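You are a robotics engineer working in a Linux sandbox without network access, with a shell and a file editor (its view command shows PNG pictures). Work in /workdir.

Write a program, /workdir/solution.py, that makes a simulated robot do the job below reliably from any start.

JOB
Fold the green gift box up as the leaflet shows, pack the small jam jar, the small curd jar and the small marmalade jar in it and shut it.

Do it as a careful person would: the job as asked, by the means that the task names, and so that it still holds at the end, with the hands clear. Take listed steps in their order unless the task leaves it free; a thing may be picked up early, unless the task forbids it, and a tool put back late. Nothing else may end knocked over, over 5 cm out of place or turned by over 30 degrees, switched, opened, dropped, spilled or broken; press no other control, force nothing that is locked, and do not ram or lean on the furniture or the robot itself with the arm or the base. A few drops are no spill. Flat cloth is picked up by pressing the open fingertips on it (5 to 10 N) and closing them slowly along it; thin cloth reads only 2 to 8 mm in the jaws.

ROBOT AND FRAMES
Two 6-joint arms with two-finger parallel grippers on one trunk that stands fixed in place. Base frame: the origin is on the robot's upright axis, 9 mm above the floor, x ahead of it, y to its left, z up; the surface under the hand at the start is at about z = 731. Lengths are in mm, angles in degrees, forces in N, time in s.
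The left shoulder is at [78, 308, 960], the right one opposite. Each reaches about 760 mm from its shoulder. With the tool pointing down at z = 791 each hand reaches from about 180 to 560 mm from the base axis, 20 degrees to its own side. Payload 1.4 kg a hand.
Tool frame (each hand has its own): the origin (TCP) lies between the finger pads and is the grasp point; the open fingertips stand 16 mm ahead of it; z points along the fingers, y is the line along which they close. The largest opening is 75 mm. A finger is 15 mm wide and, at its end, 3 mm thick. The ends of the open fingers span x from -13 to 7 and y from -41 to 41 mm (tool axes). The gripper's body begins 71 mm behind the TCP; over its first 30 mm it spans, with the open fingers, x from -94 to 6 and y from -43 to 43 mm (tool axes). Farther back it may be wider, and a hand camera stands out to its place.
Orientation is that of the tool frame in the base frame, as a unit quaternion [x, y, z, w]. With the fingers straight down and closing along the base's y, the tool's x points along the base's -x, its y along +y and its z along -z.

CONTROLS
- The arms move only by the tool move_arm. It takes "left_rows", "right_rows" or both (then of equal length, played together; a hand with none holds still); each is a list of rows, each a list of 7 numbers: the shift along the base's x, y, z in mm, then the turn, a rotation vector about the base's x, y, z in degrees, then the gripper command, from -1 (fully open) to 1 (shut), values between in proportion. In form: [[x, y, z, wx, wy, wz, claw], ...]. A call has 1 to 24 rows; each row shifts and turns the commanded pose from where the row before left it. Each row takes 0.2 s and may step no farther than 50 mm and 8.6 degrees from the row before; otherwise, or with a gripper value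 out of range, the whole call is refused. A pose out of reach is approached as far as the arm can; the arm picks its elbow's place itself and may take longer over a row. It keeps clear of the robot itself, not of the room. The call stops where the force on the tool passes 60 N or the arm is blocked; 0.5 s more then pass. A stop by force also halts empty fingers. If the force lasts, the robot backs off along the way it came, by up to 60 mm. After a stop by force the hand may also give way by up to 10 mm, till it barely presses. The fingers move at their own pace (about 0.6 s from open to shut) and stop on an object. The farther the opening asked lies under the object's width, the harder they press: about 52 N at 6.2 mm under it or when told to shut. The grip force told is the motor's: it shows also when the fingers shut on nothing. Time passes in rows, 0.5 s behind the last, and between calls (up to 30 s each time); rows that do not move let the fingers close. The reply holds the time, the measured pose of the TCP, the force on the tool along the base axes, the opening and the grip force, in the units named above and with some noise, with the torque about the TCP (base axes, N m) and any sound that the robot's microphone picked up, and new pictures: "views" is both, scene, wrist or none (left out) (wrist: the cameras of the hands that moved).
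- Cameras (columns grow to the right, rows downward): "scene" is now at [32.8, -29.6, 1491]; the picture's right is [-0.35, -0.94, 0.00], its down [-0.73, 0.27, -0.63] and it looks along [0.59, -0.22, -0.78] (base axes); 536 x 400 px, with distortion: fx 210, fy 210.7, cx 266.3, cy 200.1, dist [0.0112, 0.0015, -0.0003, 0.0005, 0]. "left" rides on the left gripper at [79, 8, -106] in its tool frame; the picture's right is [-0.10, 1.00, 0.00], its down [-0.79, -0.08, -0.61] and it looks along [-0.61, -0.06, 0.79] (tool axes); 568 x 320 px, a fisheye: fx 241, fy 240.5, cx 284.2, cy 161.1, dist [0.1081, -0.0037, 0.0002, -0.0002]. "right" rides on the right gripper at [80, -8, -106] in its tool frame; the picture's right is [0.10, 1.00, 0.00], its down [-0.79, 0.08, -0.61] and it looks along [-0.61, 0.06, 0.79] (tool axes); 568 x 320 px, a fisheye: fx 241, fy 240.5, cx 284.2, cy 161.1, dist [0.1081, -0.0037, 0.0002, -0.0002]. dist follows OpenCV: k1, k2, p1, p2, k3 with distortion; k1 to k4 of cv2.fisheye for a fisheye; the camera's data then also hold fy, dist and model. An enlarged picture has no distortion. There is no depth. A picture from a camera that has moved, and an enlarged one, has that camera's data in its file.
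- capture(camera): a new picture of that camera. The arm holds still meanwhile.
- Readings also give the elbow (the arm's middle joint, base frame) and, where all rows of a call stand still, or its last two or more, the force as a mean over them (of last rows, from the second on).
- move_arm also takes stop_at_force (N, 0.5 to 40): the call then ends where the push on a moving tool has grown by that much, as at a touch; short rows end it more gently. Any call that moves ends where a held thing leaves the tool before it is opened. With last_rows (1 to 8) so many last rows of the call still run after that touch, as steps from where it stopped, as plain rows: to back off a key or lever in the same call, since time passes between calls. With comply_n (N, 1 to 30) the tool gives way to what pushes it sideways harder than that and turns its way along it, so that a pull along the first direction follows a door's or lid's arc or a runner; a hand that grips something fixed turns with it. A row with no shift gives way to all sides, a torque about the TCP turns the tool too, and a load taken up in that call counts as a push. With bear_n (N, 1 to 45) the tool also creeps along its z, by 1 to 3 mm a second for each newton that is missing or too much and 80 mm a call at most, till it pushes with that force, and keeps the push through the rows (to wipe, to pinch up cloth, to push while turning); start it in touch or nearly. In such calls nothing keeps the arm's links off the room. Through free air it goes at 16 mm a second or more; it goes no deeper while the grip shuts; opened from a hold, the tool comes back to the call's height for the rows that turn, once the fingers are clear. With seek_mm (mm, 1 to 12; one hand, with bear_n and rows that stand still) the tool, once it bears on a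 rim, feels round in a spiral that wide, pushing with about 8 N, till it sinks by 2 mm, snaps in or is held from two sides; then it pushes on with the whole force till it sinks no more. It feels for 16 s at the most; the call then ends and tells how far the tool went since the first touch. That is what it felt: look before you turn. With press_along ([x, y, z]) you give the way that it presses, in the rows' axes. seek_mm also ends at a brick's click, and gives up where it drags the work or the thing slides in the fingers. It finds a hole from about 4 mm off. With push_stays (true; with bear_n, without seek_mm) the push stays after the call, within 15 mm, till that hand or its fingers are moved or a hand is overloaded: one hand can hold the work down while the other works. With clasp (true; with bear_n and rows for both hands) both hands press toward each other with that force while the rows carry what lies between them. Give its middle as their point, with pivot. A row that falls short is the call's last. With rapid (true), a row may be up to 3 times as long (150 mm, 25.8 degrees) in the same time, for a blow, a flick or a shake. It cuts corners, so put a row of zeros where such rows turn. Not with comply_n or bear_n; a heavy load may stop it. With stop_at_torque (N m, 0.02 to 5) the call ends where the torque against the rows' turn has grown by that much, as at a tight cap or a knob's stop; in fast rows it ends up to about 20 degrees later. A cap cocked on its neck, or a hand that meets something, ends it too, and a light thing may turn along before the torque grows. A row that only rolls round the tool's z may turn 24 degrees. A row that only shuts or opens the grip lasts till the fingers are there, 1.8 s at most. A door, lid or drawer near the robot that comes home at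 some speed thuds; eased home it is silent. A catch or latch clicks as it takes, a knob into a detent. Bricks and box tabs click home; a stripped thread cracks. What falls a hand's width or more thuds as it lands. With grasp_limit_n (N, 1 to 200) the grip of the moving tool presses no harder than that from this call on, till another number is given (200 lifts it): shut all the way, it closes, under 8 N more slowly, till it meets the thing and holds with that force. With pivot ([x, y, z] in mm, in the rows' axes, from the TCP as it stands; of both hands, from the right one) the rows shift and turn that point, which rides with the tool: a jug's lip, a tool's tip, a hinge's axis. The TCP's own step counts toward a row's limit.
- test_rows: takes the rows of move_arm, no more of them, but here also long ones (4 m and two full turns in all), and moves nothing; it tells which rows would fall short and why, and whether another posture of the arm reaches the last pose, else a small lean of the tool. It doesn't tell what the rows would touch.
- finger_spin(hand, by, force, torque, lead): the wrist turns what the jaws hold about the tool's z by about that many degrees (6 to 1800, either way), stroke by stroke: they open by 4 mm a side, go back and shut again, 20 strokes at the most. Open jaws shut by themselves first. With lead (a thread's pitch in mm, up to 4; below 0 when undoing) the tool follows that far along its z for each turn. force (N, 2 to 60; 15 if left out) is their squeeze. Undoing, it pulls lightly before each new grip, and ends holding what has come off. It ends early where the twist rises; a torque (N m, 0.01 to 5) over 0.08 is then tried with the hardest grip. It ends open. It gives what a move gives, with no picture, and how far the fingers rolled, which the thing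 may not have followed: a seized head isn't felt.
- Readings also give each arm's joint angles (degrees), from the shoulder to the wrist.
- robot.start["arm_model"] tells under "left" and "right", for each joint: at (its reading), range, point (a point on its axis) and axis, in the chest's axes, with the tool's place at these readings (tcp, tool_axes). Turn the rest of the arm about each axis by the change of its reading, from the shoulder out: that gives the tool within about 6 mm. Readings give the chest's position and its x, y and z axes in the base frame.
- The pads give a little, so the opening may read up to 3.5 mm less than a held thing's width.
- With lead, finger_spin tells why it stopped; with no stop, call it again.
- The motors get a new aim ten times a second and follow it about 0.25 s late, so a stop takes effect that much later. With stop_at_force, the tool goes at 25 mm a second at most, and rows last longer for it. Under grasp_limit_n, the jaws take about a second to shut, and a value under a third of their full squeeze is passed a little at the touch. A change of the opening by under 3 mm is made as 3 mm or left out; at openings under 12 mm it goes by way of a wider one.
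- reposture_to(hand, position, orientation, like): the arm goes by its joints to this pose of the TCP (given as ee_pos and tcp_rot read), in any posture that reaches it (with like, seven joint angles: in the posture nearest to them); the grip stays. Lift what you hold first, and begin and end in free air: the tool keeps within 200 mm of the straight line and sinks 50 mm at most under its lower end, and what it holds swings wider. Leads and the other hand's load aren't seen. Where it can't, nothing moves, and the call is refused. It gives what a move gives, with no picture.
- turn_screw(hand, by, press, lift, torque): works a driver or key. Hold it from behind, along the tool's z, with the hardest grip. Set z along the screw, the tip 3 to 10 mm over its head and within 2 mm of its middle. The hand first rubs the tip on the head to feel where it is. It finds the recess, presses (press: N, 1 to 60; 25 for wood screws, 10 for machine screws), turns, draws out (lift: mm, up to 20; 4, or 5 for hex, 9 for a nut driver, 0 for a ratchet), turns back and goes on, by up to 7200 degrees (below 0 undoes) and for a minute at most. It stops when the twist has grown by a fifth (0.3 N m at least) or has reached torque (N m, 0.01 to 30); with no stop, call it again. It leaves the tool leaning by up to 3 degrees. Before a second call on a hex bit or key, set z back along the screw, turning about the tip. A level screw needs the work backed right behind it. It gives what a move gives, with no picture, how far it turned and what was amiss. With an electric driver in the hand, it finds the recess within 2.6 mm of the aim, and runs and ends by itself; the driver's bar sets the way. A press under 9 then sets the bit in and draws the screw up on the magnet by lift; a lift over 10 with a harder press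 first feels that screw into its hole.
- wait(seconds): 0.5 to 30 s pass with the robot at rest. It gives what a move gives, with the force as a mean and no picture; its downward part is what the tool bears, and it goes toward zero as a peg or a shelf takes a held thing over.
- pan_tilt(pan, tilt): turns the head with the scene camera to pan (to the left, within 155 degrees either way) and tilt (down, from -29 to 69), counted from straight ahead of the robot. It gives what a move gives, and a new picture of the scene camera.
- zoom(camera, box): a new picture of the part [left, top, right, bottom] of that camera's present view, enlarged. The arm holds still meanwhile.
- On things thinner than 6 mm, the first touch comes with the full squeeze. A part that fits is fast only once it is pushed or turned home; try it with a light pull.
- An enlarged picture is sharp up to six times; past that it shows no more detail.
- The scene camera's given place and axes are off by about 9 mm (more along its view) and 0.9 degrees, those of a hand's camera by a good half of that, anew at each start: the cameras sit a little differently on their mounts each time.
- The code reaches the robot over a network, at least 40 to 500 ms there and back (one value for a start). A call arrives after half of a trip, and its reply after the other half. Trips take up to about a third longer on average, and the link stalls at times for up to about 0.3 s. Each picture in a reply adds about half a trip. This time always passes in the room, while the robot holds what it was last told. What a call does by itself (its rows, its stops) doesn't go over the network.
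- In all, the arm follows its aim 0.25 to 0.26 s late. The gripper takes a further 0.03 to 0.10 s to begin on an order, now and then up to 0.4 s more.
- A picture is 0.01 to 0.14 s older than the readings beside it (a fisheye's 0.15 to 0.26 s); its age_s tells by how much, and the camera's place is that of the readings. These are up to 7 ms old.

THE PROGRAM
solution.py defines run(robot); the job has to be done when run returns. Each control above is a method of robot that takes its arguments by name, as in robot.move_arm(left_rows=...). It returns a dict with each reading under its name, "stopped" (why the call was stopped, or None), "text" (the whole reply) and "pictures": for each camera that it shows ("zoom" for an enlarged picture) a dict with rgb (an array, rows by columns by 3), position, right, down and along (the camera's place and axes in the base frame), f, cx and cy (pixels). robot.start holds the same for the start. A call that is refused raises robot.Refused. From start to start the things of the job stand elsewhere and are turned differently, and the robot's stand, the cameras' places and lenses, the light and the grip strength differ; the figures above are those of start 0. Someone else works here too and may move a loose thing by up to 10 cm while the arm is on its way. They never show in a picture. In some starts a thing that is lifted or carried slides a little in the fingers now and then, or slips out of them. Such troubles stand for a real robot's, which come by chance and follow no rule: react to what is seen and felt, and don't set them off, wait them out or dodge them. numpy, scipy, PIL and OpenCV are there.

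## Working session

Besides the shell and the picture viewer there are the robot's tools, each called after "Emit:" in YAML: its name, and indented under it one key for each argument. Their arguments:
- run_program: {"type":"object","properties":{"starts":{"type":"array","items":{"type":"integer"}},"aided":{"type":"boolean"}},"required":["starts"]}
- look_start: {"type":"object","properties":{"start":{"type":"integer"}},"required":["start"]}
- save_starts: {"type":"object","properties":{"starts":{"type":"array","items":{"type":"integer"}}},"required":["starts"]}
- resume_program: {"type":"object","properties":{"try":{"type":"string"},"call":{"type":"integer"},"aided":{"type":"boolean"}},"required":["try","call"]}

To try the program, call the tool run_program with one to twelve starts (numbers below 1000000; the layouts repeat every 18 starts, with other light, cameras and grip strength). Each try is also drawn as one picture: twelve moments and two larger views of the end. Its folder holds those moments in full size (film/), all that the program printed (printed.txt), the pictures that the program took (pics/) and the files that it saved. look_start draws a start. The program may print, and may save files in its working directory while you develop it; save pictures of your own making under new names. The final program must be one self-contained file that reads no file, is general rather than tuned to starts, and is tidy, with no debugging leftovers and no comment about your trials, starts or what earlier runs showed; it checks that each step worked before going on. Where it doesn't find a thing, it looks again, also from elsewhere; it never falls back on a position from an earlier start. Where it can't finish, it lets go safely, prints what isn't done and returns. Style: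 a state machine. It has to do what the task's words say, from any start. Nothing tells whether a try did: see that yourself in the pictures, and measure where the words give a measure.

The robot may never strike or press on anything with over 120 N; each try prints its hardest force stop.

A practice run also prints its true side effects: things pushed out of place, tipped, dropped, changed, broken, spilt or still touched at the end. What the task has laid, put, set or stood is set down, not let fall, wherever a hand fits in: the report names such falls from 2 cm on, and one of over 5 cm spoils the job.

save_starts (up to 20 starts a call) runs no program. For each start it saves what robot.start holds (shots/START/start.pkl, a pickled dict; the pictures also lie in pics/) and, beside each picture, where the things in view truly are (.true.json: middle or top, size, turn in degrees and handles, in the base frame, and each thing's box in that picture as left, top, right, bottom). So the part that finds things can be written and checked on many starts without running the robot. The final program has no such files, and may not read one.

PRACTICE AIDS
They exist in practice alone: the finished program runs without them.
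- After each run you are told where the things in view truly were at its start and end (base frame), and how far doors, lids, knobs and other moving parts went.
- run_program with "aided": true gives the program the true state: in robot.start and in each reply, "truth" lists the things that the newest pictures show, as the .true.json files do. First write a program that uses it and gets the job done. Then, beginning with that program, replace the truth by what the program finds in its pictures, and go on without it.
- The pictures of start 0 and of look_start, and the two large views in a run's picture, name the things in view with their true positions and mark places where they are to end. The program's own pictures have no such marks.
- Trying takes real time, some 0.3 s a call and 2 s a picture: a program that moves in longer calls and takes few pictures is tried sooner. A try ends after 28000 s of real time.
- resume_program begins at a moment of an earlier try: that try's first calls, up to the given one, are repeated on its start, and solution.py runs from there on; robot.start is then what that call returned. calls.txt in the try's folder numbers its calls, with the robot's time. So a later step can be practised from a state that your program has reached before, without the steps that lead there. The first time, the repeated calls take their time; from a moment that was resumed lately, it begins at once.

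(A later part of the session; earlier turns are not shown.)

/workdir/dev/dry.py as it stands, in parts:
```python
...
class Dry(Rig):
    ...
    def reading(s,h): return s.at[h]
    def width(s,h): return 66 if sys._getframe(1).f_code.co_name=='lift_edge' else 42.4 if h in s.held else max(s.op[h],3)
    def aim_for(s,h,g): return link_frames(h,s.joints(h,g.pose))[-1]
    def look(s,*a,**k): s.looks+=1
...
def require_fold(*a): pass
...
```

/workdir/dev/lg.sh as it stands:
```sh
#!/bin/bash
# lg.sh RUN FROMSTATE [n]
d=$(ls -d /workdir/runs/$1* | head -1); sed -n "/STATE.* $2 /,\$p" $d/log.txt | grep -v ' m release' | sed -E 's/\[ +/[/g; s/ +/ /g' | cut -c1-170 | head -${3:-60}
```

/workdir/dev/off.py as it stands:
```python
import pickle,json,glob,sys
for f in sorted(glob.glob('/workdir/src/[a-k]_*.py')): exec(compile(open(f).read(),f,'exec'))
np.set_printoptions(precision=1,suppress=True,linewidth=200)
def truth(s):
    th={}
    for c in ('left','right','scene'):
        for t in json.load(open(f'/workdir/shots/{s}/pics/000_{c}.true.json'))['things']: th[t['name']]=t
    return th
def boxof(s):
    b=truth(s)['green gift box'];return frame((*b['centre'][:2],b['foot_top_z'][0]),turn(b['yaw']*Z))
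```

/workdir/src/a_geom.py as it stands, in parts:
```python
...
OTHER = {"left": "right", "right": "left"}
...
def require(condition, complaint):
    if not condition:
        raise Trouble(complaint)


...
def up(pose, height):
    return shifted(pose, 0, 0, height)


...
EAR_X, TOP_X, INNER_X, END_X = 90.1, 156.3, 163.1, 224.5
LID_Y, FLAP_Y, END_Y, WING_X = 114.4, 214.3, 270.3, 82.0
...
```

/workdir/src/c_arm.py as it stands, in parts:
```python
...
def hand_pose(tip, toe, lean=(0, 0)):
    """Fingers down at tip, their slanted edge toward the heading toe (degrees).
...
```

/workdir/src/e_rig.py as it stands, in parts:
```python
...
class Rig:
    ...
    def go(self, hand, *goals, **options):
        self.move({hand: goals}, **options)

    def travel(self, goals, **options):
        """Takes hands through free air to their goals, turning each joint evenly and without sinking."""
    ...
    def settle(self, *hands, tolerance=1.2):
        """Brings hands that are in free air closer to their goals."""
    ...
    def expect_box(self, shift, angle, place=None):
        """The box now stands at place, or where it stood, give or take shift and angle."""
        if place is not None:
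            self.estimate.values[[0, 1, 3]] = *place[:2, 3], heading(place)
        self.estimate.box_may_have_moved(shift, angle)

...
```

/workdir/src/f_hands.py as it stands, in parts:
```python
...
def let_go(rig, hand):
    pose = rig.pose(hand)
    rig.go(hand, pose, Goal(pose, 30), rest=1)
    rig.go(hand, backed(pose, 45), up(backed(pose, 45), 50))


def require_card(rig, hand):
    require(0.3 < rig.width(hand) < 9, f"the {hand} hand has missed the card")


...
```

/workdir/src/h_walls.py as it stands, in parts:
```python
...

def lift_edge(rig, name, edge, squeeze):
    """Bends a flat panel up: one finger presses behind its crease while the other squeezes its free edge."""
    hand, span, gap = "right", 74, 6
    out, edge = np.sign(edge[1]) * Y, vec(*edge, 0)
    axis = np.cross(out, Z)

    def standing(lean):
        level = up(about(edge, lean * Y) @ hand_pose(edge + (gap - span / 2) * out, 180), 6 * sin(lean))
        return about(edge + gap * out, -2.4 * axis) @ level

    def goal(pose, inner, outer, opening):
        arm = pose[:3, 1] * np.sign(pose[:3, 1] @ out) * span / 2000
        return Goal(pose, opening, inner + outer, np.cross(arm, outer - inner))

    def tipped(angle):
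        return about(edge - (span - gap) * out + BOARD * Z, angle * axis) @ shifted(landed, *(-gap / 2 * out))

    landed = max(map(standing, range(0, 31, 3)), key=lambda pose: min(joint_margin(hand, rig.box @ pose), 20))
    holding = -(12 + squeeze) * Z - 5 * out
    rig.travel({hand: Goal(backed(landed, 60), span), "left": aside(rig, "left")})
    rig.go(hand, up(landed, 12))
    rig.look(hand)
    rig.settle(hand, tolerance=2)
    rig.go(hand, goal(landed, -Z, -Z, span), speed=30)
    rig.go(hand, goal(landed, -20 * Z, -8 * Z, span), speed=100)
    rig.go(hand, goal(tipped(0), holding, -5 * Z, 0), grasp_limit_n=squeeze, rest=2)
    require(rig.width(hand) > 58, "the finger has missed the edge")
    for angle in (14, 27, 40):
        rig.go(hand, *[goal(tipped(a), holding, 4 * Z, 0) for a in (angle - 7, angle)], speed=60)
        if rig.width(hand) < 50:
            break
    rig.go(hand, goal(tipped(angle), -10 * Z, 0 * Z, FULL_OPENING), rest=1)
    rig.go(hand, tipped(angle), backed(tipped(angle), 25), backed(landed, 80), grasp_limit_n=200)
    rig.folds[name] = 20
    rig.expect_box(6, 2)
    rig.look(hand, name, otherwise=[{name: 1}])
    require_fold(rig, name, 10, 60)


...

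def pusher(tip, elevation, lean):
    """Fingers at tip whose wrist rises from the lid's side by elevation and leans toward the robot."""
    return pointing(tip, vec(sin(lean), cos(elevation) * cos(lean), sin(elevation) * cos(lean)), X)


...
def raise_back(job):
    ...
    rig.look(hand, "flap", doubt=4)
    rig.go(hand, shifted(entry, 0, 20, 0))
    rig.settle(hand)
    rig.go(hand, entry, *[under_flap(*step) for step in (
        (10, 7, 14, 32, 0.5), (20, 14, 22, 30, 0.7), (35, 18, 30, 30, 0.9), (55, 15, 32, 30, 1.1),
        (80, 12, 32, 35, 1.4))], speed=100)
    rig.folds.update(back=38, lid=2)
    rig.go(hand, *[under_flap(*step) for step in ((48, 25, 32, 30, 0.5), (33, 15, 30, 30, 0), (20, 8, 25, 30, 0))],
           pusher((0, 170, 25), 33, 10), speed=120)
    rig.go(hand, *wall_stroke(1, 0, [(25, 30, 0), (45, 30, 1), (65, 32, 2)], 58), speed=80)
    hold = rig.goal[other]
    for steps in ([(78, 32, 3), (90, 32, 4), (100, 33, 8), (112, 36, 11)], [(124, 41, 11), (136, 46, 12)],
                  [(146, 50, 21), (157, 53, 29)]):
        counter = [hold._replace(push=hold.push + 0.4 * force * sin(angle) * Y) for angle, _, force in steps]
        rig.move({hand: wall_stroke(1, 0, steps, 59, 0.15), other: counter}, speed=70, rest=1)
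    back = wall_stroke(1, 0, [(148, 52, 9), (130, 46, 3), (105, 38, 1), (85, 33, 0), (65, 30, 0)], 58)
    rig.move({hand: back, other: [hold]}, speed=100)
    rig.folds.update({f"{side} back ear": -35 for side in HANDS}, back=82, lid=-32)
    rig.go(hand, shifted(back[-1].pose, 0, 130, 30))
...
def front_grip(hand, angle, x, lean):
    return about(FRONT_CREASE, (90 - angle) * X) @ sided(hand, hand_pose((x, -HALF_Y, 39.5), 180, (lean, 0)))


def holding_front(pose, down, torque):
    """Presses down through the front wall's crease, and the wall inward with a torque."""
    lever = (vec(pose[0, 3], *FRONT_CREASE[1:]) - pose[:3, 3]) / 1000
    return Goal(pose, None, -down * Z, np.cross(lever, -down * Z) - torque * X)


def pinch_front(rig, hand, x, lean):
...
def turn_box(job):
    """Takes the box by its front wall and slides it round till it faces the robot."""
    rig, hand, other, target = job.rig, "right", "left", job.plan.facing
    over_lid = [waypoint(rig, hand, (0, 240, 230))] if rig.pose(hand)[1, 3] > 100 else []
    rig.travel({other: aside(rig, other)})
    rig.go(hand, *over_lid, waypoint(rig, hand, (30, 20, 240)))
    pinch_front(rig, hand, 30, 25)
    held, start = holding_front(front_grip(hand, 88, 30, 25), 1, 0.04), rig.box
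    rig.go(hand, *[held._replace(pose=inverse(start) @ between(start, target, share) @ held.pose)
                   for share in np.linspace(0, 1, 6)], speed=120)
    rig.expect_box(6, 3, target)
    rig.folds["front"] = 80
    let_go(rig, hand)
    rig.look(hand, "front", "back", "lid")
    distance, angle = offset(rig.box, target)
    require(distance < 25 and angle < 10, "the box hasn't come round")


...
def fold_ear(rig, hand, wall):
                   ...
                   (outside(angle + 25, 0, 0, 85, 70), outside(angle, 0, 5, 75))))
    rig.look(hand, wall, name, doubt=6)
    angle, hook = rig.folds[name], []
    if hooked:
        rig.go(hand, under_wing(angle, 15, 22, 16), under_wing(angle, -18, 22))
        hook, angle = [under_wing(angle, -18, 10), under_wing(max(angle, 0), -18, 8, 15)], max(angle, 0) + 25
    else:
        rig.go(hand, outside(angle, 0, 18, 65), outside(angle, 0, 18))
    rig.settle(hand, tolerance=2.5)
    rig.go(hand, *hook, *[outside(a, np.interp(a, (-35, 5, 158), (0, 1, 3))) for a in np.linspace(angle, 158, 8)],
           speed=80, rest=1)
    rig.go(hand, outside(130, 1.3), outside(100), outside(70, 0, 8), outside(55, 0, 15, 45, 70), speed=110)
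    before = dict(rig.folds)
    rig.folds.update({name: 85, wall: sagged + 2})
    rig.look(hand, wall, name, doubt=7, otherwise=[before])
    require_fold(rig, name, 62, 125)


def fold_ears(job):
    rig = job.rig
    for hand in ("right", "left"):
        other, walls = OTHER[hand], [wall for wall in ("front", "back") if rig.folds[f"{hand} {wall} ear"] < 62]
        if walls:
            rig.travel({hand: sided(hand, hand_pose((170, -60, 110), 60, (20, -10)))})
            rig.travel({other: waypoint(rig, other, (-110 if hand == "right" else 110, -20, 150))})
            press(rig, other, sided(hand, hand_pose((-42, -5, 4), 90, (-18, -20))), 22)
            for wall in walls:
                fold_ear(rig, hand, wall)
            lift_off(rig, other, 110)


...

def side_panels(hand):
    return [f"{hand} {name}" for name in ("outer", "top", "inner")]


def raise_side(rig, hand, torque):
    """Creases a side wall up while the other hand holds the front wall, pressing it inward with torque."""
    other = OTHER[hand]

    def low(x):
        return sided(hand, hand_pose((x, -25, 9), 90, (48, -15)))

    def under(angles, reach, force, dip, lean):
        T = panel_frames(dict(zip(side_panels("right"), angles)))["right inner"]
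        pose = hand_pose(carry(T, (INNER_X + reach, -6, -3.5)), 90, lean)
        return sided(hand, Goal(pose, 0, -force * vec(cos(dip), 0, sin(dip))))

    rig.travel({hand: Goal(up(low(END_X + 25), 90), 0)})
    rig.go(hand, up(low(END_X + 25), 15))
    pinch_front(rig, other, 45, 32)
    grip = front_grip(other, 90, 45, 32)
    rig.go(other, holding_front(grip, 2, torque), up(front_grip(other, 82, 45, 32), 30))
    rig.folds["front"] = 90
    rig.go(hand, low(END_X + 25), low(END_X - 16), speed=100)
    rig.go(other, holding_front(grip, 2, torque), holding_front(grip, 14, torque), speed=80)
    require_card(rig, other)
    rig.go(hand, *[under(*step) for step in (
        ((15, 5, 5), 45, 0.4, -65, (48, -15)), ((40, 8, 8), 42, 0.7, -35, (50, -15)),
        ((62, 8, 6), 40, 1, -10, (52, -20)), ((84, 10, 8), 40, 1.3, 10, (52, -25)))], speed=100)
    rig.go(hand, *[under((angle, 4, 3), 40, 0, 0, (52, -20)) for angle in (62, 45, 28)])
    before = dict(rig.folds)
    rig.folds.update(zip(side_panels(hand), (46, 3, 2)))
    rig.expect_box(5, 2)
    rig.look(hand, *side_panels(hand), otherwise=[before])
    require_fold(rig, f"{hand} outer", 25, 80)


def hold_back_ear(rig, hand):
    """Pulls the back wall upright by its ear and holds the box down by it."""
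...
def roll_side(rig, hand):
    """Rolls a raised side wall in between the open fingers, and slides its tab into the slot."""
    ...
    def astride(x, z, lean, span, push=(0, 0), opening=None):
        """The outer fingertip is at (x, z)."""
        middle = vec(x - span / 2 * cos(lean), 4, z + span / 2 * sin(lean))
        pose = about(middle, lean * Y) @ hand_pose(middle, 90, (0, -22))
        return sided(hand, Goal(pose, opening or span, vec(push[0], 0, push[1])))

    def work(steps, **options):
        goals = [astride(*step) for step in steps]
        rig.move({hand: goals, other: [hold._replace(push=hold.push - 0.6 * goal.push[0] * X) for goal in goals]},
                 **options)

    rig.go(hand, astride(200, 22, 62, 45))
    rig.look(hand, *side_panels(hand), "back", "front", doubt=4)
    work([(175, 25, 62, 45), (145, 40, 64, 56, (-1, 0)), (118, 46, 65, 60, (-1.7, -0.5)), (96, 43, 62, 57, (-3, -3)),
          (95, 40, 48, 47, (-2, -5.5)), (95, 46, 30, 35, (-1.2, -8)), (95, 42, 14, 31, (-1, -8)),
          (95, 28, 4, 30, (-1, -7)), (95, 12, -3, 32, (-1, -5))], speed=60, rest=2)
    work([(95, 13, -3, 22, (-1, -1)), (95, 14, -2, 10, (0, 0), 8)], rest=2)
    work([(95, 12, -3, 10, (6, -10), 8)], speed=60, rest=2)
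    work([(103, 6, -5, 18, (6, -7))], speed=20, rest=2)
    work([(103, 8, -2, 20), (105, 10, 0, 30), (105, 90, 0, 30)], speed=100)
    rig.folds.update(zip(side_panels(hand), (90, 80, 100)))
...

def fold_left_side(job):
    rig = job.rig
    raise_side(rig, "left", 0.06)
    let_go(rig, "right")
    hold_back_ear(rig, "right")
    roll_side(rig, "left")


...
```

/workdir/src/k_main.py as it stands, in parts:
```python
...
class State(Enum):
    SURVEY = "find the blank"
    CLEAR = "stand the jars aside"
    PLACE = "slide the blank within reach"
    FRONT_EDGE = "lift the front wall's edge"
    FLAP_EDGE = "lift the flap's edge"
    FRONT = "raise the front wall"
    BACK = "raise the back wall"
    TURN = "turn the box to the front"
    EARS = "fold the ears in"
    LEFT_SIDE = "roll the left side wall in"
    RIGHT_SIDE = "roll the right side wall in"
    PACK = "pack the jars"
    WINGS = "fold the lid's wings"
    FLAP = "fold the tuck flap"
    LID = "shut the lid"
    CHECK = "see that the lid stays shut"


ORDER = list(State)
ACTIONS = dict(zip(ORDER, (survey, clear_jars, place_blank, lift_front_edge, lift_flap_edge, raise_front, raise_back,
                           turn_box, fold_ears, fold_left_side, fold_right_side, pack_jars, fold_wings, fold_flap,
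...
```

View /workdir/runs/097_start8/snaps.png

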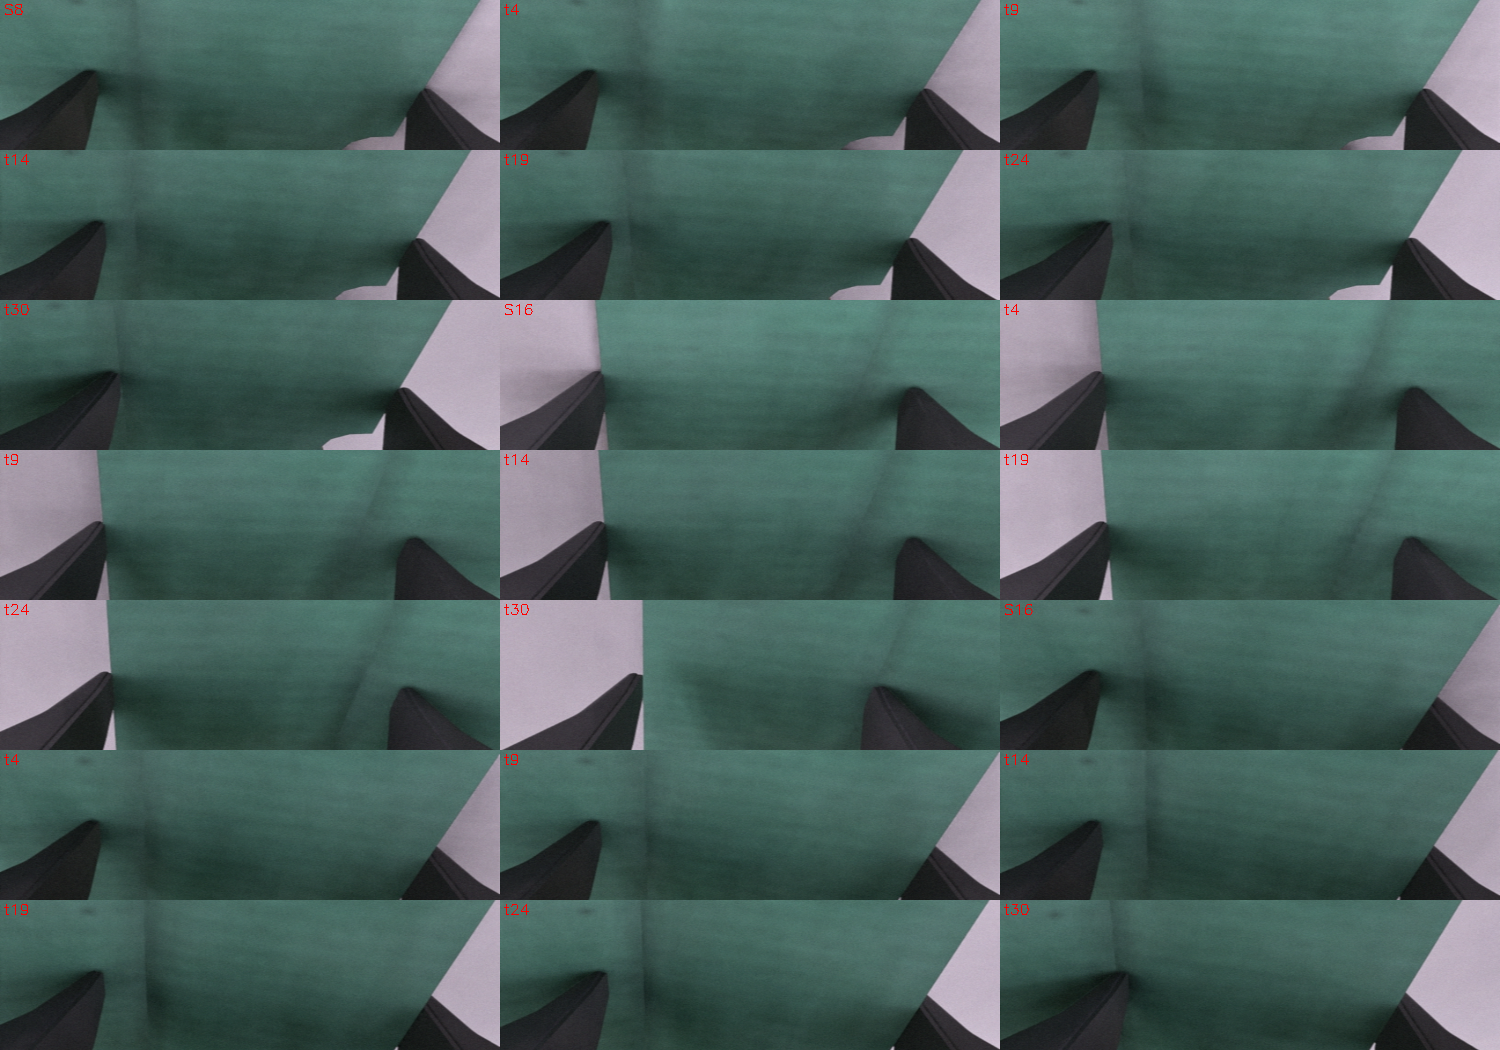

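```bash
cd /workdir && dev/lg.sh 096_start4 FRONT 175 | grep -v 'lift_off\|let_go' | cut -c1-135
```

```text
STATE 136 FRONT box 393 -2 -174 flap=15
 137 m raise_front R[-30 33 84] lag[0 -2 0] F[0 0 0] w0.0 L[-32 -138 73] lag[2 -1 1] F[0 1 0] w0.0
 138 m press R[-27 33 18] lag[-3 -2 0] F[0 -2 -2] w0.0
 139 look press r #29 172/173 err[-6.3 -3.6] -0.1
 140 m press R[-23 36 3] lag[-7 -5 1] F[-1 -3 -5] w0.0
 141 m press R[-18 40 -4] lag[-12 -9 8] F[0 -2 -23] w0.0
 142 m raise_front L[-33 -134 11] lag[3 0 2] F[-1 2 -1] w0.0
 143 look raise_front l #30 117/120 err[-5.3 -3.2] -0.2 front=19/19
 144 m raise_front L[-32 -125 2] lag[2 0 2] F[0 0 0] w0.0
 145 m raise_front L[-32 -125 3] lag[2 0 2] F[0 -1 1] w0.0
 146 m raise_front L[-29 -126 4] lag[-1 1 1] F[0 -1 1] w0.0
 147 m raise_front L[-29 -125 5] lag[-1 0 0] F[0 -1 1] w0.0
 148 m raise_front L[-30 -126 5] lag[0 1 -1] F[0 0 1] w0.0
 149 m raise_front L[-28 -7 15] lag[-2 2 11] F[1 8 -22] w0.0
 150 m raise_front L[-32 -119 115] lag[2 1 2] F[0 -1 1] w0.0
 151 look raise_front l #31 159/163 err[-4.5 -2.5] -0.1 front=82/83 lfe=-35/-36 rfe=-35/-36
STATE 153 BACK box 393 -2 -174 front=83 lfe=-36 rfe=-36
 154 m raise_back R[0 285 75] lag[0 -1 0] F[0 0 0] w0.0 L[-2 -24 93] lag[2 0 1] F[0 0 0] w0.0
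 155 m press L[0 -24 17] lag[0 0 1] F[0 0 -1] w0.0
 156 look press l #33 130/133 err[-4.5 -2.9] -0.3
 157 m press L[2 -27 4] lag[-2 3 0] F[-1 1 -5] w0.0
 158 m press L[7 -32 -2] lag[-7 8 6] F[0 1 -23] w0.0
 159 m raise_back R[2 285 16] lag[-2 -2 -1] F[-1 -1 -1] w0.0
 160 look raise_back r #34 143/188 err[-5.2 -3.5] -1.1 flap=14/15
 161 m raise_back R[1 281 6] lag[-1 -3 -1] F[-1 -2 -2] w0.0
 162 m raise_back R[1 277 4] lag[-1 1 1] F[-1 -2 -2] w0.0
 163 m raise_back R[1 277 3] lag[-1 1 2] F[-1 -1 -1] w0.0
 164 m raise_back R[0 278 4] lag[0 0 1] F[0 -1 0] w0.0
 165 m raise_back R[3 58 186] lag[-3 -2 2] F[-1 -3 -1] w0.0
 166 m raise_back R[2 171 26] lag[-2 -1 -1] F[-1 -2 -2] w0.0
 167 m raise_back R[2 81 52] lag[-2 -1 0] F[0 -3 0] w0.0
 168 m raise_back R[6 28 59] lag[-6 5 -2] F[0 -8 -2] w0.0 L[7 -30 0] lag[-7 6 4] F[-1 5 -24] w0.0
 169 m raise_back R[7 6 45] lag[-7 6 1] F[0 -7 -6] w0.0 L[7 -31 0] lag[-7 7 4] F[-1 4 -24] w0.0
 170 m raise_back R[11 -8 20] lag[-11 7 8] F[1 -9 -22] w0.0 L[7 -30 0] lag[-7 6 4] F[-1 5 -24] w0.0
 ! 171 the left forearm leant on something, up to 8 N
 171 m raise_back R[2 82 51] lag[-2 -2 1] F[0 -1 0] w0.0 L[9 -34 -2] lag[-9 10 6] F[-1 1 -24] w0.0
 ! 172 the left forearm leant on something, up to 8 N
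 172 m raise_back R[2 211 84] lag[-2 -2 -1] F[-1 -1 -1] w0.0
 ! 173 the left forearm leant on something, up to 8 N
 175 look raise_back l #35 179/231 err[-4.5 -3.5] -0.7 front=74/74 back=83/84 lid=-29/-31 flap=15/16 lfe=-35/-22
STATE 175 TURN box 391 2 -171 front=74 back=84 lid=-31 flap=16 rfe=-36 lfe=-22 rbe=-34 lbe=-34
 176 m turn_box L[73 -456 240] lag[-1 -1 0] F[0 0 2] w0.0
 177 m turn_box R[30 20 241] lag[0 0 -1] F[0 0 -1] w0.0
 178 m pinch_front R[29 -64 80] lag[1 -3 2] F[0 0 0] w36.0
 179 look pinch_front r #36 207/239 err[-6. -2.8] -0.8 front=73/74 lfe=-35/-22
 180 m pinch_front R[30 -66 37] lag[0 -1 0] F[0 0 -1] w36.0
 181 m pinch_front R[31 -56 37] lag[-1 -12 0] F[-1 -2 -3] w2.4
 182 m turn_box R[37 22 37] lag[-16 5 -2] F[-3 0 -5] w2.4
 185 look turn_box r #37 235/263 err[-2.1 -4.5] -0.5 front=83/83 back=78/79 lid=-30/-32 lfe=-34/-27 rbe=-35/-26
STATE 185 EARS box 404 6 -91 rfe=-36 front=83 lid=-32 back=79 rbe=-26 flap=16 lfe=-27
 186 m fold_ears R[172 -60 110] lag[-2 0 0] F[0 0 0] w30.4
 187 m fold_ears L[-106 -19 147] lag[-4 -1 3] F[0 0 1] w0.0
 188 m press L[-41 -5 16] lag[-1 0 2] F[0 0 0] w0.0
 189 look press l #38 275/335 err[-3.7 -2.8] -0.4
 190 m press L[-43 -9 4] lag[1 4 0] F[2 1 -5] w0.0
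 191 m press L[-48 -14 -1] lag[6 9 5] F[1 0 -24] w0.0
 192 m fold_ear R[150 -103 19] lag[-2 0 0] F[-3 0 -4] w0.0
 193 look fold_ear r #39 216/230 err[-7.8 -1.4] -0.2 front=84/83 rfe=-36/-36
 194 m fold_ear R[110 -93 21] lag[-4 3 1] F[-4 1 -5] w0.0
 195 m fold_ear R[109 -93 20] lag[-3 3 2] F[-5 2 -6] w0.0
 196 m fold_ear R[108 -94 20] lag[-2 4 2] F[-6 2 -6] w0.0
 197 m fold_ear R[108 -94 20] lag[-2 5 2] F[-5 3 -5] w0.0
 198 m fold_ear R[108 -94 19] lag[-2 4 3] F[-5 3 -4] w0.0
 199 m fold_ear R[63 -43 28] lag[-2 5 1] F[-1 -2 -1] w0.0
 200 m fold_ear R[131 -26 99] lag[-1 -1 0] F[1 0 1] w0.0
 201 look fold_ear r #40 245/271 err[-7.1 -2.3] -0.3 front=77/76 rfe=90/90
 202 m fold_ear R[163 90 23] lag[-2 -1 -1] F[-2 0 -1] w0.0
 203 look fold_ear r #42 222/251 err[-6.3 -2.3] -0.3 back=78/79 rbe=-25/-26
 204 m fold_ear R[116 100 14] lag[-3 -1 -1] F[-2 0 -2] w0.0
 205 m fold_ear R[114 97 12] lag[0 2 1] F[-2 1 -2] w0.0
 206 m fold_ear R[64 49 34] lag[-3 -10 -4] F[-3 3 -3] w0.0
 207 m fold_ear R[132 29 102] lag[-3 1 -1] F[0 0 0] w0.0
 208 look fold_ear r #43 299/316 err[-6.3 -2.6] -0.3 back=78/79 rbe=87/87
 211 m fold_ears L[-170 -59 108] lag[0 -1 2] F[0 0 2] w0.0
 212 m fold_ears R[113 -20 150] lag[-3 0 0] F[0 0 0] w0.0
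 213 m press R[44 -7 18] lag[-2 2 0] F[-1 0 -2] w0.0
 214 look press r #45 248/288 err[-7.2 -2. ] -0.5
 215 m press R[48 -10 3] lag[-6 5 1] F[-2 1 -6] w0.0
 216 m press R[53 -15 -3] lag[-11 10 7] F[-2 0 -24] w0.0
 217 m fold_ear L[-149 -102 14] lag[-1 0 1] F[1 0 -1] w0.0
 218 look fold_ear l #46 194/214 err[-4.2 -3.9] -0.3 front=77/76 lfe=-27/-27 rfe=90/81
 219 m fold_ear L[-113 -92 15] lag[1 3 3] F[0 0 0] w0.0
 220 m fold_ear L[-113 -91 15] lag[1 2 2] F[0 0 1] w0.0
 221 m fold_ear L[-114 -90 16] lag[2 2 2] F[1 1 1] w0.0
 222 m fold_ear L[-112 -90 17] lag[1 1 1] F[0 1 2] w0.0
 223 m fold_ear L[-61 -55 28] lag[0 10 4] F[0 -1 1] w0.0
 224 m fold_ear L[-129 -28 100] lag[-1 -2 1] F[-1 -1 3] w0.0
 225 look fold_ear l #47 271/298 err[-3.8 -3.3] -0.1 front=65/65 lfe=88/89 rfe=90/79
 226 m fold_ear L[-156 94 22] lag[-2 -1 0] F[0 0 0] w0.0
 227 look fold_ear l #49 211/221 err[-3.9 -2.8] -0.3 back=78/79 lbe=-33/-34 rfe=90/79
 228 m fold_ear L[-110 105 12] lag[0 -2 1] F[0 0 -1] w0.0
 229 m fold_ear L[-62 61 34] lag[1 -11 -1] F[1 1 -1] w0.0
 230 m fold_ear L[-130 32 100] lag[1 -3 1] F[-1 -1 2] w0.0
 231 look fold_ear l #50 267/288 err[-4.1 -2.8] -0.3 back=60/62 lbe=82/82 rfe=90/79
STATE 233 LEFT_SIDE box 404 6 -91 lbe=82 rfe=78 lfe=89 rbe=87 front=65 back=62
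 234 m raise_side L[-249 -22 98] lag[-1 -3 1] F[-1 -1 1] w0.0
 235 m raise_side L[-250 -23 23] lag[0 -2 1] F[0 -1 0] w0.0
 236 m pinch_front R[49 -74 79] lag[-4 -1 0] F[-2 0 -3] w35.6
 237 look pinch_front r #52 246/269 err[-5. -0.6] -0.7 front=65/65 rfe=90/78
 238 m pinch_front R[47 -75 34] lag[-2 0 0] F[-1 0 -3] w35.6
 239 m pinch_front R[44 -62 39] lag[1 -13 -5] F[-2 -1 -4] w2.4
 240 m raise_side R[48 -57 68] lag[-3 0 1] F[0 1 0] w2.4
 241 m raise_side L[-210 -23 7] lag[1 -2 2] F[-1 -1 1] w0.0
 242 m raise_side R[54 -57 34] lag[-9 6 5] F[-1 0 -14] w2.4
 243 m raise_side L[-94 -4 111] lag[-2 -2 0] F[0 0 1] w0.0
 244 m raise_side L[-190 -3 52] lag[0 -3 2] F[-1 -1 2] w0.0
 245 look raise_side l #53 207/244 err[-4.3 -1.6] -0.4 lo=36/36 lt=3/3 li=1/1 rfe=90/78
 248 m hold_back_ear R[94 19 105] lag[-3 -1 0] F[0 0 -1] w30.4
 249 look hold_back_ear r #55 289/307 err[-4.6 -3.7] -0.5 front=84 back=64/65 rfe=88/78 rbe=88/87
 250 m hold_back_ear R[94 39 39] lag[-2 -2 0] F[0 0 0] w30.4
 251 m hold_back_ear R[92 39 39] lag[-1 -1 0] F[0 0 0] w30.4
 252 m hold_back_ear R[92 40 39] lag[0 -3 1] F[0 0 0] w2.0
 253 m hold_back_ear R[93 20 26] lag[-3 5 6] F[1 -3 -17] w2.0
 254 m roll_side L[-190 6 40] lag[0 -2 2] F[-1 -1 1] w44.8
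 255 look roll_side l #56 138/159 err[-4.8 -2.6] -0.4 front=84 back=86/86 lo=36/36 lt=2/2 li=1/1 rfe=88/78
 257 m roll_side L[-78 -4 4] lag[-1 8 7] F[0 0 -3] w30.4 R[91 21 27] lag[-1 4 5] F[0 -3 -17] w2.0
 258 m roll_side L[-90 -2 8] lag[0 6 6] F[-1 0 3] w8.8 R[93 20 26] lag[-3 5 6] F[1 -3 -17] w2.0
 259 m roll_side L[-93 -4 4] lag[3 8 8] F[-7 0 -7] w8.8 R[96 19 25] lag[-5 6 7] F[4 -3 -17] w2.0
 260 m roll_side L[-98 -4 3] lag[4 8 2] F[-6 1 -8] w18.8 R[96 19 25] lag[-5 6 7] F[4 -3 -17] w2.0
 261 m roll_side L[-90 5 91] lag[0 -1 -1] F[0 -1 1] w30.4 R[93 19 26] lag[-3 6 6] F[1 -3 -17] w2.0
 262 look roll_side l #57 247/270 err[-3.4 -2.1] -0.8 lbe=82/90 lo=90/90 lt=80/73 li=100/106 rfe=88/78
 265 m roll_side R[191 -12 140] lag[-1 -3 0] F[1 -1 1] w30.0
 266 m roll_side L[-85 1 75] lag[0 -1 -1] F[1 1 -2] w0.0
 267 look roll_side l #59 91/99 err[-3.3 -2.3] 0.2 lbe=82/90
 268 m roll_side L[-84 0 72] lag[-1 0 2] F[1 0 -1] w0.0
 269 m roll_side L[-85 0 72] lag[0 0 2] F[0 0 0] w0.0
 270 m roll_side L[-85 -2 72] lag[0 2 2] F[0 0 1] w0.0
 271 m roll_side L[-84 0 75] lag[-1 0 -1] F[0 0 0] w0.0
 ! 272 heard: click
 272 m roll_side L[-87 -4 61] lag[2 4 5] F[0 0 -15] w0.0
STATE 274 RIGHT_SIDE box 404 -3 -95 lt=93 li=86 lo=90 lfe=89 lbe=89 lid=-32 front=88 back=88
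 275 m raise_side R[253 -25 99] lag[-3 0 0] F[-3 1 -2] w0.0
 276 m raise_side R[252 -25 24] lag[-3 0 0] F[-3 1 -2] w0.0
 278 m pinch_front L[-44 -54 83] lag[-1 1 2] F[0 0 0] w36.0
 279 look pinch_front l #60 145/163 err[-1.5 -2.1] -0.5 front=87/88
 280 m pinch_front L[-42 -54 39] lag[-3 -1 0] F[0 0 -1] w36.0
 281 m pinch_front L[-43 -53 39] lag[-2 -1 1] F[0 0 -1] w2.4
 282 m raise_side L[-45 -57 67] lag[0 0 2] F[-1 0 2] w2.4
 283 m raise_side R[209 -23 11] lag[-1 -2 -2] F[-2 1 -2] w0.0
 284 m raise_side L[-48 -53 36] lag[3 2 3] F[0 0 -13] w2.4
 285 m raise_side R[96 -7 112] lag[0 1 -1] F[-2 1 -1] w0.0
 286 m raise_side R[192 -4 54] lag[-2 -2 0] F[-2 1 -1] w0.0
 287 look raise_side r #61 264/284 err[-5.7 -6.1] -1.4 rfe=88/79 ro=4/2 rt=10/22 ri=9/-1
!! Trying to roll the right side wall in: the right outer panel stands at 4 degrees.
END 295 State.RIGHT_SIDE box 407 2 -93 lt=93 lfe=90 li=86 lo=90 front=90 lbe=89 lid=-32 rt=22 back=88 cpu 64
```

```bash
cd /workdir && python3 - <<'EOF'
p='src/h_walls.py';s=open(p).read()
def rep(a,b,n=1):
    global s
    assert s.count(a)>=1,a
    s=s.replace(a,b)
rep('def lift_edge(rig, name, edge, squeeze):','def prise_up(rig, name, edge, squeeze):')
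rep('hand, span, gap = "right", 74, 6','hand, span, gap = "right", 74, 5.5')
rep('holding = -(12 + squeeze) * Z - 5 * out','holding = -29 * Z - 2 * out')
rep('''    for angle in (14, 27, 40):
        rig.go(hand, *[goal(tipped(a), holding, 4 * Z, 0) for a in (angle - 7, angle)], speed=60)
        if rig.width(hand) < 50:
            break
''','''    angle = 0
    while angle < 24 and rig.width(hand) > 57:
        angle += 8
        rig.go(hand, goal(tipped(angle), holding, 4 * Z, 0), speed=40)
''')
rep('''    require(rig.width(hand) > 58, "the finger has missed the edge")\n''','')
rep('''    rig.settle(hand, tolerance=2)
    rig.go(hand, goal(landed, -Z''','''    rig.settle(hand, tolerance=2.5)
    rig.go(hand, goal(landed, -Z''')
a=s.index('    rig.folds[name] = 20');b=s.index('def pusher')
s=s[:a]+'''    rig.folds[name] = 12
    rig.expect_box(8, 2)
    rig.look(hand, name, doubt=6)


def lift_edge(rig, name, edge):
    """Each stroke leaves the edge higher, and so gives the next one a better hold."""
    for squeeze in (10, 10, 14, 8):
        if rig.folds[name] < 14:
            prise_up(rig, name, edge, squeeze)
    require_fold(rig, name, 11, 60)


def lift_edges(job):
    lift_edge(job.rig, "front", (30, -LID_Y))
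    lift_edge(job.rig, "flap", (0, END_Y))


'''+s[b:]
rep('''holding_front(front_grip(hand, 88, 30, 25), 1, 0.04), rig.box''','''holding_front(up(front_grip(hand, 88, 30, 25), 3), 0, 0.04), rig.box''')
rep('''speed=120)
    rig.expect_box(6, 3, target)''','''speed=120)
    rig.settle(hand, tolerance=5)
    rig.expect_box(6, 3, target)''')
rep('hand_pose((-42, -5, 4), 90, (-18, -20))','hand_pose((-32, -3, 4), 90, (-17, -20))')
rep('''rig.folds[f"{hand} {wall} ear"] < 62]''','''rig.folds[f"{hand} {wall} ear"] < 74]''')
rep('require_fold(rig, name, 62, 125)','require_fold(rig, name, 74, 125)')
a=s.index('def raise_side');b=s.index('    def low(x)')
s=s[:a]+'''def raise_side(rig, hand):
    """The other hand lifts the box by its front wall, so that a finger gets under the side wall.

    The front wall is left leaning, which keeps its ear off the rising side.
    """
    other = OTHER[hand]

'''+s[b:]
a=s.index('    pinch_front(rig, other, 45, 32)');b=s.index('    require_card(rig, other)')
s=s[:a]+'''    pinch_front(rig, other, *FRONT_HOLD)
    grip = front_grip(other, 80, *FRONT_HOLD)
    rig.go(other, holding_front(grip, 2, 0.04), up(front_grip(other, 72, *FRONT_HOLD), 30))
    rig.folds["front"] = 80
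    rig.go(hand, low(END_X + 25), low(END_X - 16), speed=100)
    rig.go(other, holding_front(grip, 2, 0.04), holding_front(grip, 14, 0.04), speed=80)
'''+s[b:]
rep('''def side_panels(hand):''','''FRONT_HOLD = 45, 20


def side_panels(hand):''')
rep('(46, 3, 2)','(40, 3, 2)')
a=s.index('def fold_left_side')
s=s[:a]+'''def raise_sides(job):
    rig = job.rig
    for hand in ("right", "left"):
        other = OTHER[hand]
        if rig.folds[f"{hand} outer"] < 25:
            raise_side(rig, hand)
            if hand == "left":
                rig.go(other, holding_front(front_grip(other, 92, *FRONT_HOLD), 14, 0.07), speed=60, rest=1)
                rig.folds["front"] = 85
            let_go(rig, other)


def roll_left_side(job):
    hold_back_ear(job.rig, "right")
    roll_side(job.rig, "left")


def roll_right_side(job):
    rig = job.rig
    pinch_front(rig, "left", *FRONT_HOLD)
    rig.go("left", holding_front(front_grip("left", 90, *FRONT_HOLD), 14, 0.02), speed=80)
    roll_side(rig, "right")
'''
rep('''    rig.go(hand, astride(200, 22, 62, 45))
''','''    rig.travel({hand: astride(245, 110, 55, 45)})
    rig.go(hand, astride(240, 40, 62, 45), astride(200, 22, 62, 45))
''')
open(p,'w').write(s)
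p='src/k_main.py';s=open(p).read()
rep('''    FRONT_EDGE = "lift the front wall's edge"
    FLAP_EDGE = "lift the flap's edge"
''','''    EDGES = "lift the blank's edges off the table"
''')
rep('''    LEFT_SIDE = "roll the left side wall in"
    RIGHT_SIDE = "roll the right side wall in"
''','''    SIDES = "raise the side walls"
    LEFT_ROLL = "roll the left side wall in"
    RIGHT_ROLL = "roll the right side wall in"
''')
a=s.index('ACTIONS = ');b=s.index('TRIES')
s=s[:a]+'''ACTIONS = dict(zip(ORDER, (survey, clear_jars, place_blank, lift_edges, raise_front, raise_back, turn_box, fold_ears,
                           raise_sides, roll_left_side, roll_right_side, pack_jars, fold_wings, fold_flap, shut_lid,
                           step_back)))
'''+s[b:]
open(p,'w').write(s)
EOF
sed -i "s/co_name=='lift_edge'/co_name=='prise_up'/" dev/dry.py; sed -n 60,120p dev/dry.py
```

```text
        return dict(stopped=None,text='')
def jars_on_table(rig,table,count):
    rig.travel({hand: aside(rig, hand) for hand in HANDS});return [j.copy() for j in rig.jars if not in_box(rig,Jar(j,0,True,1))]
def find_jars(*a): return [Jar(j.copy(),0,True,1) for j in RIG.jars]
def require_fold(*a): pass
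def find_box_again(rig,*a): rig.travel({hand: aside(rig, hand) for hand in HANDS})
def draw(img,rig,job,first):
    px=lambda p:np.round(np.array([700-np.asarray(p)[...,1],950-np.asarray(p)[...,0]]).T*0.3).astype(np.int32)
    T=job.table
    if first:
        cv2.polylines(img,[px(carry(T.frame,[(0,T.ends[0],0),(0,T.ends[1],0),(620,T.ends[1],0),(620,T.ends[0],0)]))],True,(0,0,0))
        f,r,l=T.leaflet;cv2.polylines(img,[px(carry(T.frame,[(f,r,0),(f,l,0)]))],True,(0,0,0),2)
        for part in work_area(T,rig.box,job.plan): cv2.polylines(img,[px(part[:,0])],True,(220,200,160))
    for o in box_outlines(rig.folds): cv2.polylines(img,[px(carry(rig.box,o))],True,(0,160,0) if first else (200,0,0))
    for j in rig.jars: cv2.circle(img,tuple(px(j).tolist()),6,(0,140,255) if first else (0,0,200),-1 if first else 1)
if __name__=='__main__':
  ks=eval('['+sys.argv[1]+']') if sys.argv[1]!='all' else range(18);until=sys.argv[2] if len(sys.argv)>2 else 'END';verbose=len(sys.argv)>3;tiles=[]
  for k in ks:
    RIG=r=Dry(k);job=Job(r);job.table=r.table;job.plan=make_plan(job.table,r.box)
    print('==',k,*[f'{p[:2,3]} {heading(p):.0f}' for p in job.plan],end=' ')
    img=np.full((270,420,3),255,np.uint8);draw(img,r,job,True);cv2.putText(img,str(k),(5,20),0,.6,(0,0,0));out=[];drawn=False
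    for st in ORDER[1:]:
        if st.name==until: break
        r.notes=[];c=r.calls
        try: ACTIONS[st](job)
        except Trouble as e:
            import traceback;out.append(f'  {st.name} FAILED {e} '+' '.join(f'{f.name}:{f.lineno}' for f in traceback.extract_tb(e.__traceback__)[1:4]));break
        finally:
            for w,n in r.notes:
                n={a:b for a,b in n.items() if verbose or a[1:] in('ands','jm','trunk','table','leaflet','jar')}
                if n: out.append(f'  {st.name} {w} '+' '.join(f'{a}={b:.0f}' for a,b in n.items()))
        if st.name=='PLACE': print('slides',(r.calls-c)/5,end=' ');draw(img,r,job,False);drawn=True
    if not drawn: draw(img,r,job,False)
    print('calls',r.calls,'rows',r.rows,'looks',r.looks);[print(o) for o in out];tiles.append(img)
  tiles+=[tiles[0]*0]*(-len(tiles)%3);cv2.imwrite('/workdir/view/dry.png',np.vstack([np.hstack(tiles[i:i+3]) for i in range(0,len(tiles),3)]))
```

```bash
cd /workdir && python3 dev/dry.py "16" END v 2>&1 | cut -c1-200; python3 dev/dry.py "7" END 2>&1 | cut -c1-200
```

```text
== 16 [395.   0.] -175 [400.   0.] -90 slides 2.8 calls 333 rows 1960 looks 74
  CLEAR move_jar:106 Lleaflet=-9
  EDGES prise_up:31 Rbottom=0
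  EDGES prise_up:32 Rbottom=0
  EDGES prise_up:33 Rfront=0
  EDGES prise_up:37 Rfront=0
  EDGES prise_up:37 Rfront=0
  EDGES prise_up:37 Rfront=4
  EDGES prise_up:38 Rbottom=0
  EDGES prise_up:39 Rbottom=0
  EDGES prise_up:31 Rbottom=0
  EDGES prise_up:32 Rbottom=0
  EDGES prise_up:33 Rfront=0
  EDGES prise_up:37 Rfront=0
  EDGES prise_up:37 Rfront=0
  EDGES prise_up:37 Rfront=4
  EDGES prise_up:38 Rbottom=0
  EDGES prise_up:39 Rbottom=0
  EDGES prise_up:31 Rbottom=0
  EDGES prise_up:32 Rbottom=0
  EDGES prise_up:33 Rfront=0
  EDGES prise_up:37 Rfront=0
  EDGES prise_up:37 Rfront=0
  EDGES prise_up:37 Rfront=4
  EDGES prise_up:38 Rbottom=0
  EDGES prise_up:39 Rbottom=0
  EDGES prise_up:31 Rlid=0
  EDGES prise_up:32 Rlid=0
  EDGES prise_up:33 Rflap=0
  EDGES prise_up:37 Rflap=1
  EDGES prise_up:37 Rflap=4
  EDGES prise_up:38 Rlid=0
  EDGES prise_up:39 Rlid=0
  EDGES prise_up:31 Rlid=0
  EDGES prise_up:32 Rlid=0
  EDGES prise_up:33 Rflap=0
  EDGES prise_up:37 Rflap=0
  EDGES prise_up:37 Rflap=0
  EDGES prise_up:38 Rlid=0
  EDGES prise_up:39 Rlid=0
  EDGES prise_up:31 Rlid=0
  EDGES prise_up:32 Rlid=0
  EDGES prise_up:33 Rflap=0
  EDGES prise_up:37 Rflap=0
  EDGES prise_up:37 Rflap=0
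  EDGES prise_up:37 Rflap=5
  EDGES prise_up:38 Rlid=0
  EDGES prise_up:39 Rlid=0
  EDGES prise_up:31 Rlid=0
  EDGES prise_up:32 Rlid=0
  EDGES prise_up:33 Rflap=0
  EDGES prise_up:37 Rflap=0
  EDGES prise_up:37 Rflap=0
  EDGES prise_up:37 Rflap=5
  EDGES prise_up:38 Rlid=0
  EDGES prise_up:39 Rlid=0
  FRONT press:52 Rbottom=0
  FRONT press:54 Rbottom=0
  FRONT raise_front:87 Lfront=0
  FRONT lift_off:60 Rbottom=0
  BACK press:50 Lfront=0
  BACK press:52 Lfront=0 Lbottom=0
  BACK press:54 Lbottom=0 Lfront=0
  BACK raise_back:111 Rflap=0
  BACK raise_back:115 Rflap=0
  BACK raise_back:117 Rflap=0 Rlid=0 Rback=0 Rrw=0
  BACK raise_back:122 Lbottom=0 Lfront=0 Rlid=0 Rflap=0 Rlw=4 Rrw=0
  BACK raise_back:122 Lbottom=0 Lfront=0
  BACK raise_back:122 Lbottom=0 Lfront=0 hands=17
  BACK raise_back:124 Lbottom=0 Lfront=0 Rlid=0 Rflap=0 Rrw=0 Rlw=4
  BACK lift_off:60 Lbottom=0 Lfront=0
  TURN pinch_front:150 Rfront=0
  TURN turn_box:162 Rfront=0 Rrw=0 Rlid=0 Rflap=0
  TURN let_go:67 Rfront=0
  TURN let_go:68 Rfront=5
  EARS press:52 Lbottom=0
  EARS press:54 Lbottom=0
  EARS fold_ear:203 Rrfe=0
  EARS fold_ear:205 Rrfe=0 Rfront=0
  EARS fold_ear:200 Rrbe=4
  EARS fold_ear:205 Rrbe=0
  EARS lift_off:60 Lbottom=0
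  EARS press:52 Rbottom=0
  EARS press:54 Rbottom=0
  EARS fold_ear:203 Llfe=0
  EARS fold_ear:205 Llfe=0 Lfront=0
  EARS fold_ear:205 Llbe=0 Lback=0 Llw=3
  EARS lift_off:60 Rbottom=0
  SIDES pinch_front:150 Lfront=0
  SIDES raise_side:255 Lfront=0
  SIDES raise_side:257 Rri=1
  SIDES raise_side:258 Lfront=1
  SIDES let_go:67 Lfront=1
  SIDES pinch_front:147 Rri=0
  SIDES pinch_front:150 Rfront=0
  SIDES raise_side:255 Rfront=0
  SIDES raise_side:257 Lli=2
  SIDES raise_side:258 Rfront=0
  SIDES raise_sides:344 Rfront=0
  SIDES let_go:67 Rfront=0
  LEFT_ROLL hold_back_ear:288 Rrbe=0
  LEFT_ROLL hold_back_ear:290 Rrbe=0
  LEFT_ROLL roll_side:314 Lli=0 Rrbe=0 Llo=0 Llt=0 Llbe=0 Llfe=0
  LEFT_ROLL roll_side:314 Lbottom=5 Llfe=0 Llbe=0 Llo=4 Rrbe=0
  LEFT_ROLL roll_side:317 Llfe=0 Llbe=0 Rrbe=0
  LEFT_ROLL roll_side:318 Llfe=0 Llbe=0 Llo=4 Rrbe=0
  LEFT_ROLL roll_side:319 Lbottom=0 Llfe=1 Llbe=2 Llo=0 Rrbe=0
  LEFT_ROLL roll_side:320 Lbottom=2 Llo=0 Rrbe=0
  LEFT_ROLL let_go:67 Rrbe=0
  LEFT_ROLL roll_side:331 Llt=0 Lli=0 Llo=1
  LEFT_ROLL lift_off:60 Llo=1 Llt=0 Lli=0
  RIGHT_ROLL pinch_front:150 Lfront=0
  RIGHT_ROLL roll_right_side:357 Lfront=0
  RIGHT_ROLL roll_side:314 Lfront=0 Rri=0 Rro=0 Rrt=0 Rrfe=1 Rrbe=0
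  RIGHT_ROLL roll_side:314 hands=3 Lfront=0 Rrfe=0 Rrbe=0 Rro=3
  RIGHT_ROLL roll_side:317 hands=6 Lfront=0 Rrfe=0 Rrbe=0 Rro=3
  RIGHT_ROLL roll_side:318 hands=11 Lfront=0 Rrfe=0 Rrbe=0 Rro=2
  RIGHT_ROLL roll_side:319 hands=8 Lfront=0 Rbottom=1 Rrfe=2 Rrbe=1 Rro=0
  RIGHT_ROLL roll_side:320 hands=17 Lfront=0 Rbottom=4 Rro=0
  RIGHT_ROLL let_go:67 hands=18 Lfront=0
  RIGHT_ROLL roll_side:331 Rrt=0 Rri=0 Rro=2
  RIGHT_ROLL lift_off:60 Rro=2 Rrt=0 Rri=0
  PACK set_down:85 Lback=1 Llid=1
  PACK set_down:85 Rfront=4
  PACK set_down:85 Lfront=4
  WINGS fold_wings:25 Llw=0 Rrw=0
  FLAP press:52 Llo=0 Llt=0 Lli=1
  FLAP press:54 Llo=0 Llt=0 Lli=1
  FLAP fold_flap:54 Rflap=0
  FLAP fold_flap:56 Rflap=0 Rlid=0 Rrw=2
  FLAP fold_flap:57 Rlid=0 Rflap=0
  FLAP lift_off:60 Llo=0 Llt=0 Lli=1
  LID enter_wings:95 Llw=0 Rrw=0 Llid=0 Rlid=0 Llo=2 Llt=3 Rro=2 Rrt=1
  LID leave_lid:105 Rlid=2
  LID shut_lid:118 Rlid=0 Rflap=0
  LID leave_lid:105 Llid=0
  LID press:50 Llid=3 Llw=0
  LID press:52 Llw=0 Llo=0 Llt=1 Lli=2
  LID press:54 Llw=0 Llo=0 Llt=1 Lli=2
  LID shut_lid:124 Rlid=1 Rflap=0
  LID shut_lid:124 Rlid=3 Rflap=0
  LID shut_lid:124 Rlid=0 Rflap=0
  LID shut_lid:124 Rlid=0 Rflap=0
  LID shut_lid:124 Rlid=0 Rflap=0
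  LID shut_lid:124 Rlid=0 Rflap=0
  LID shut_lid:125 Rlid=0 Rflap=0
  LID lift_off:60 Rlid=0 Rflap=0
  LID lift_off:60 Llw=0 Llo=0 Llt=1 Lli=2
  LID lift_off:61 Llid=1 Llw=0
== 7 [445.   0.] -172 [450.   0.] -90 slides 2.8 calls 317 rows 1876 looks 74
  PLACE slide_blank:170 Rjm=6
  BACK raise_back:122 hands=17
  SIDES raise_side:257 Ljar=7
  LEFT_ROLL hold_back_ear:283 Rjm=-2
  LEFT_ROLL hold_back_ear:286 Rjm=-9
  LEFT_ROLL hold_back_ear:288 Rjm=-9
  LEFT_ROLL hold_back_ear:290 Rjm=-11
  RIGHT_ROLL roll_side:314 hands=3
  RIGHT_ROLL roll_side:317 hands=6
  RIGHT_ROLL roll_side:318 hands=11
  RIGHT_ROLL roll_side:319 hands=8
  RIGHT_ROLL roll_side:320 hands=17
  RIGHT_ROLL let_go:67 hands=18
```

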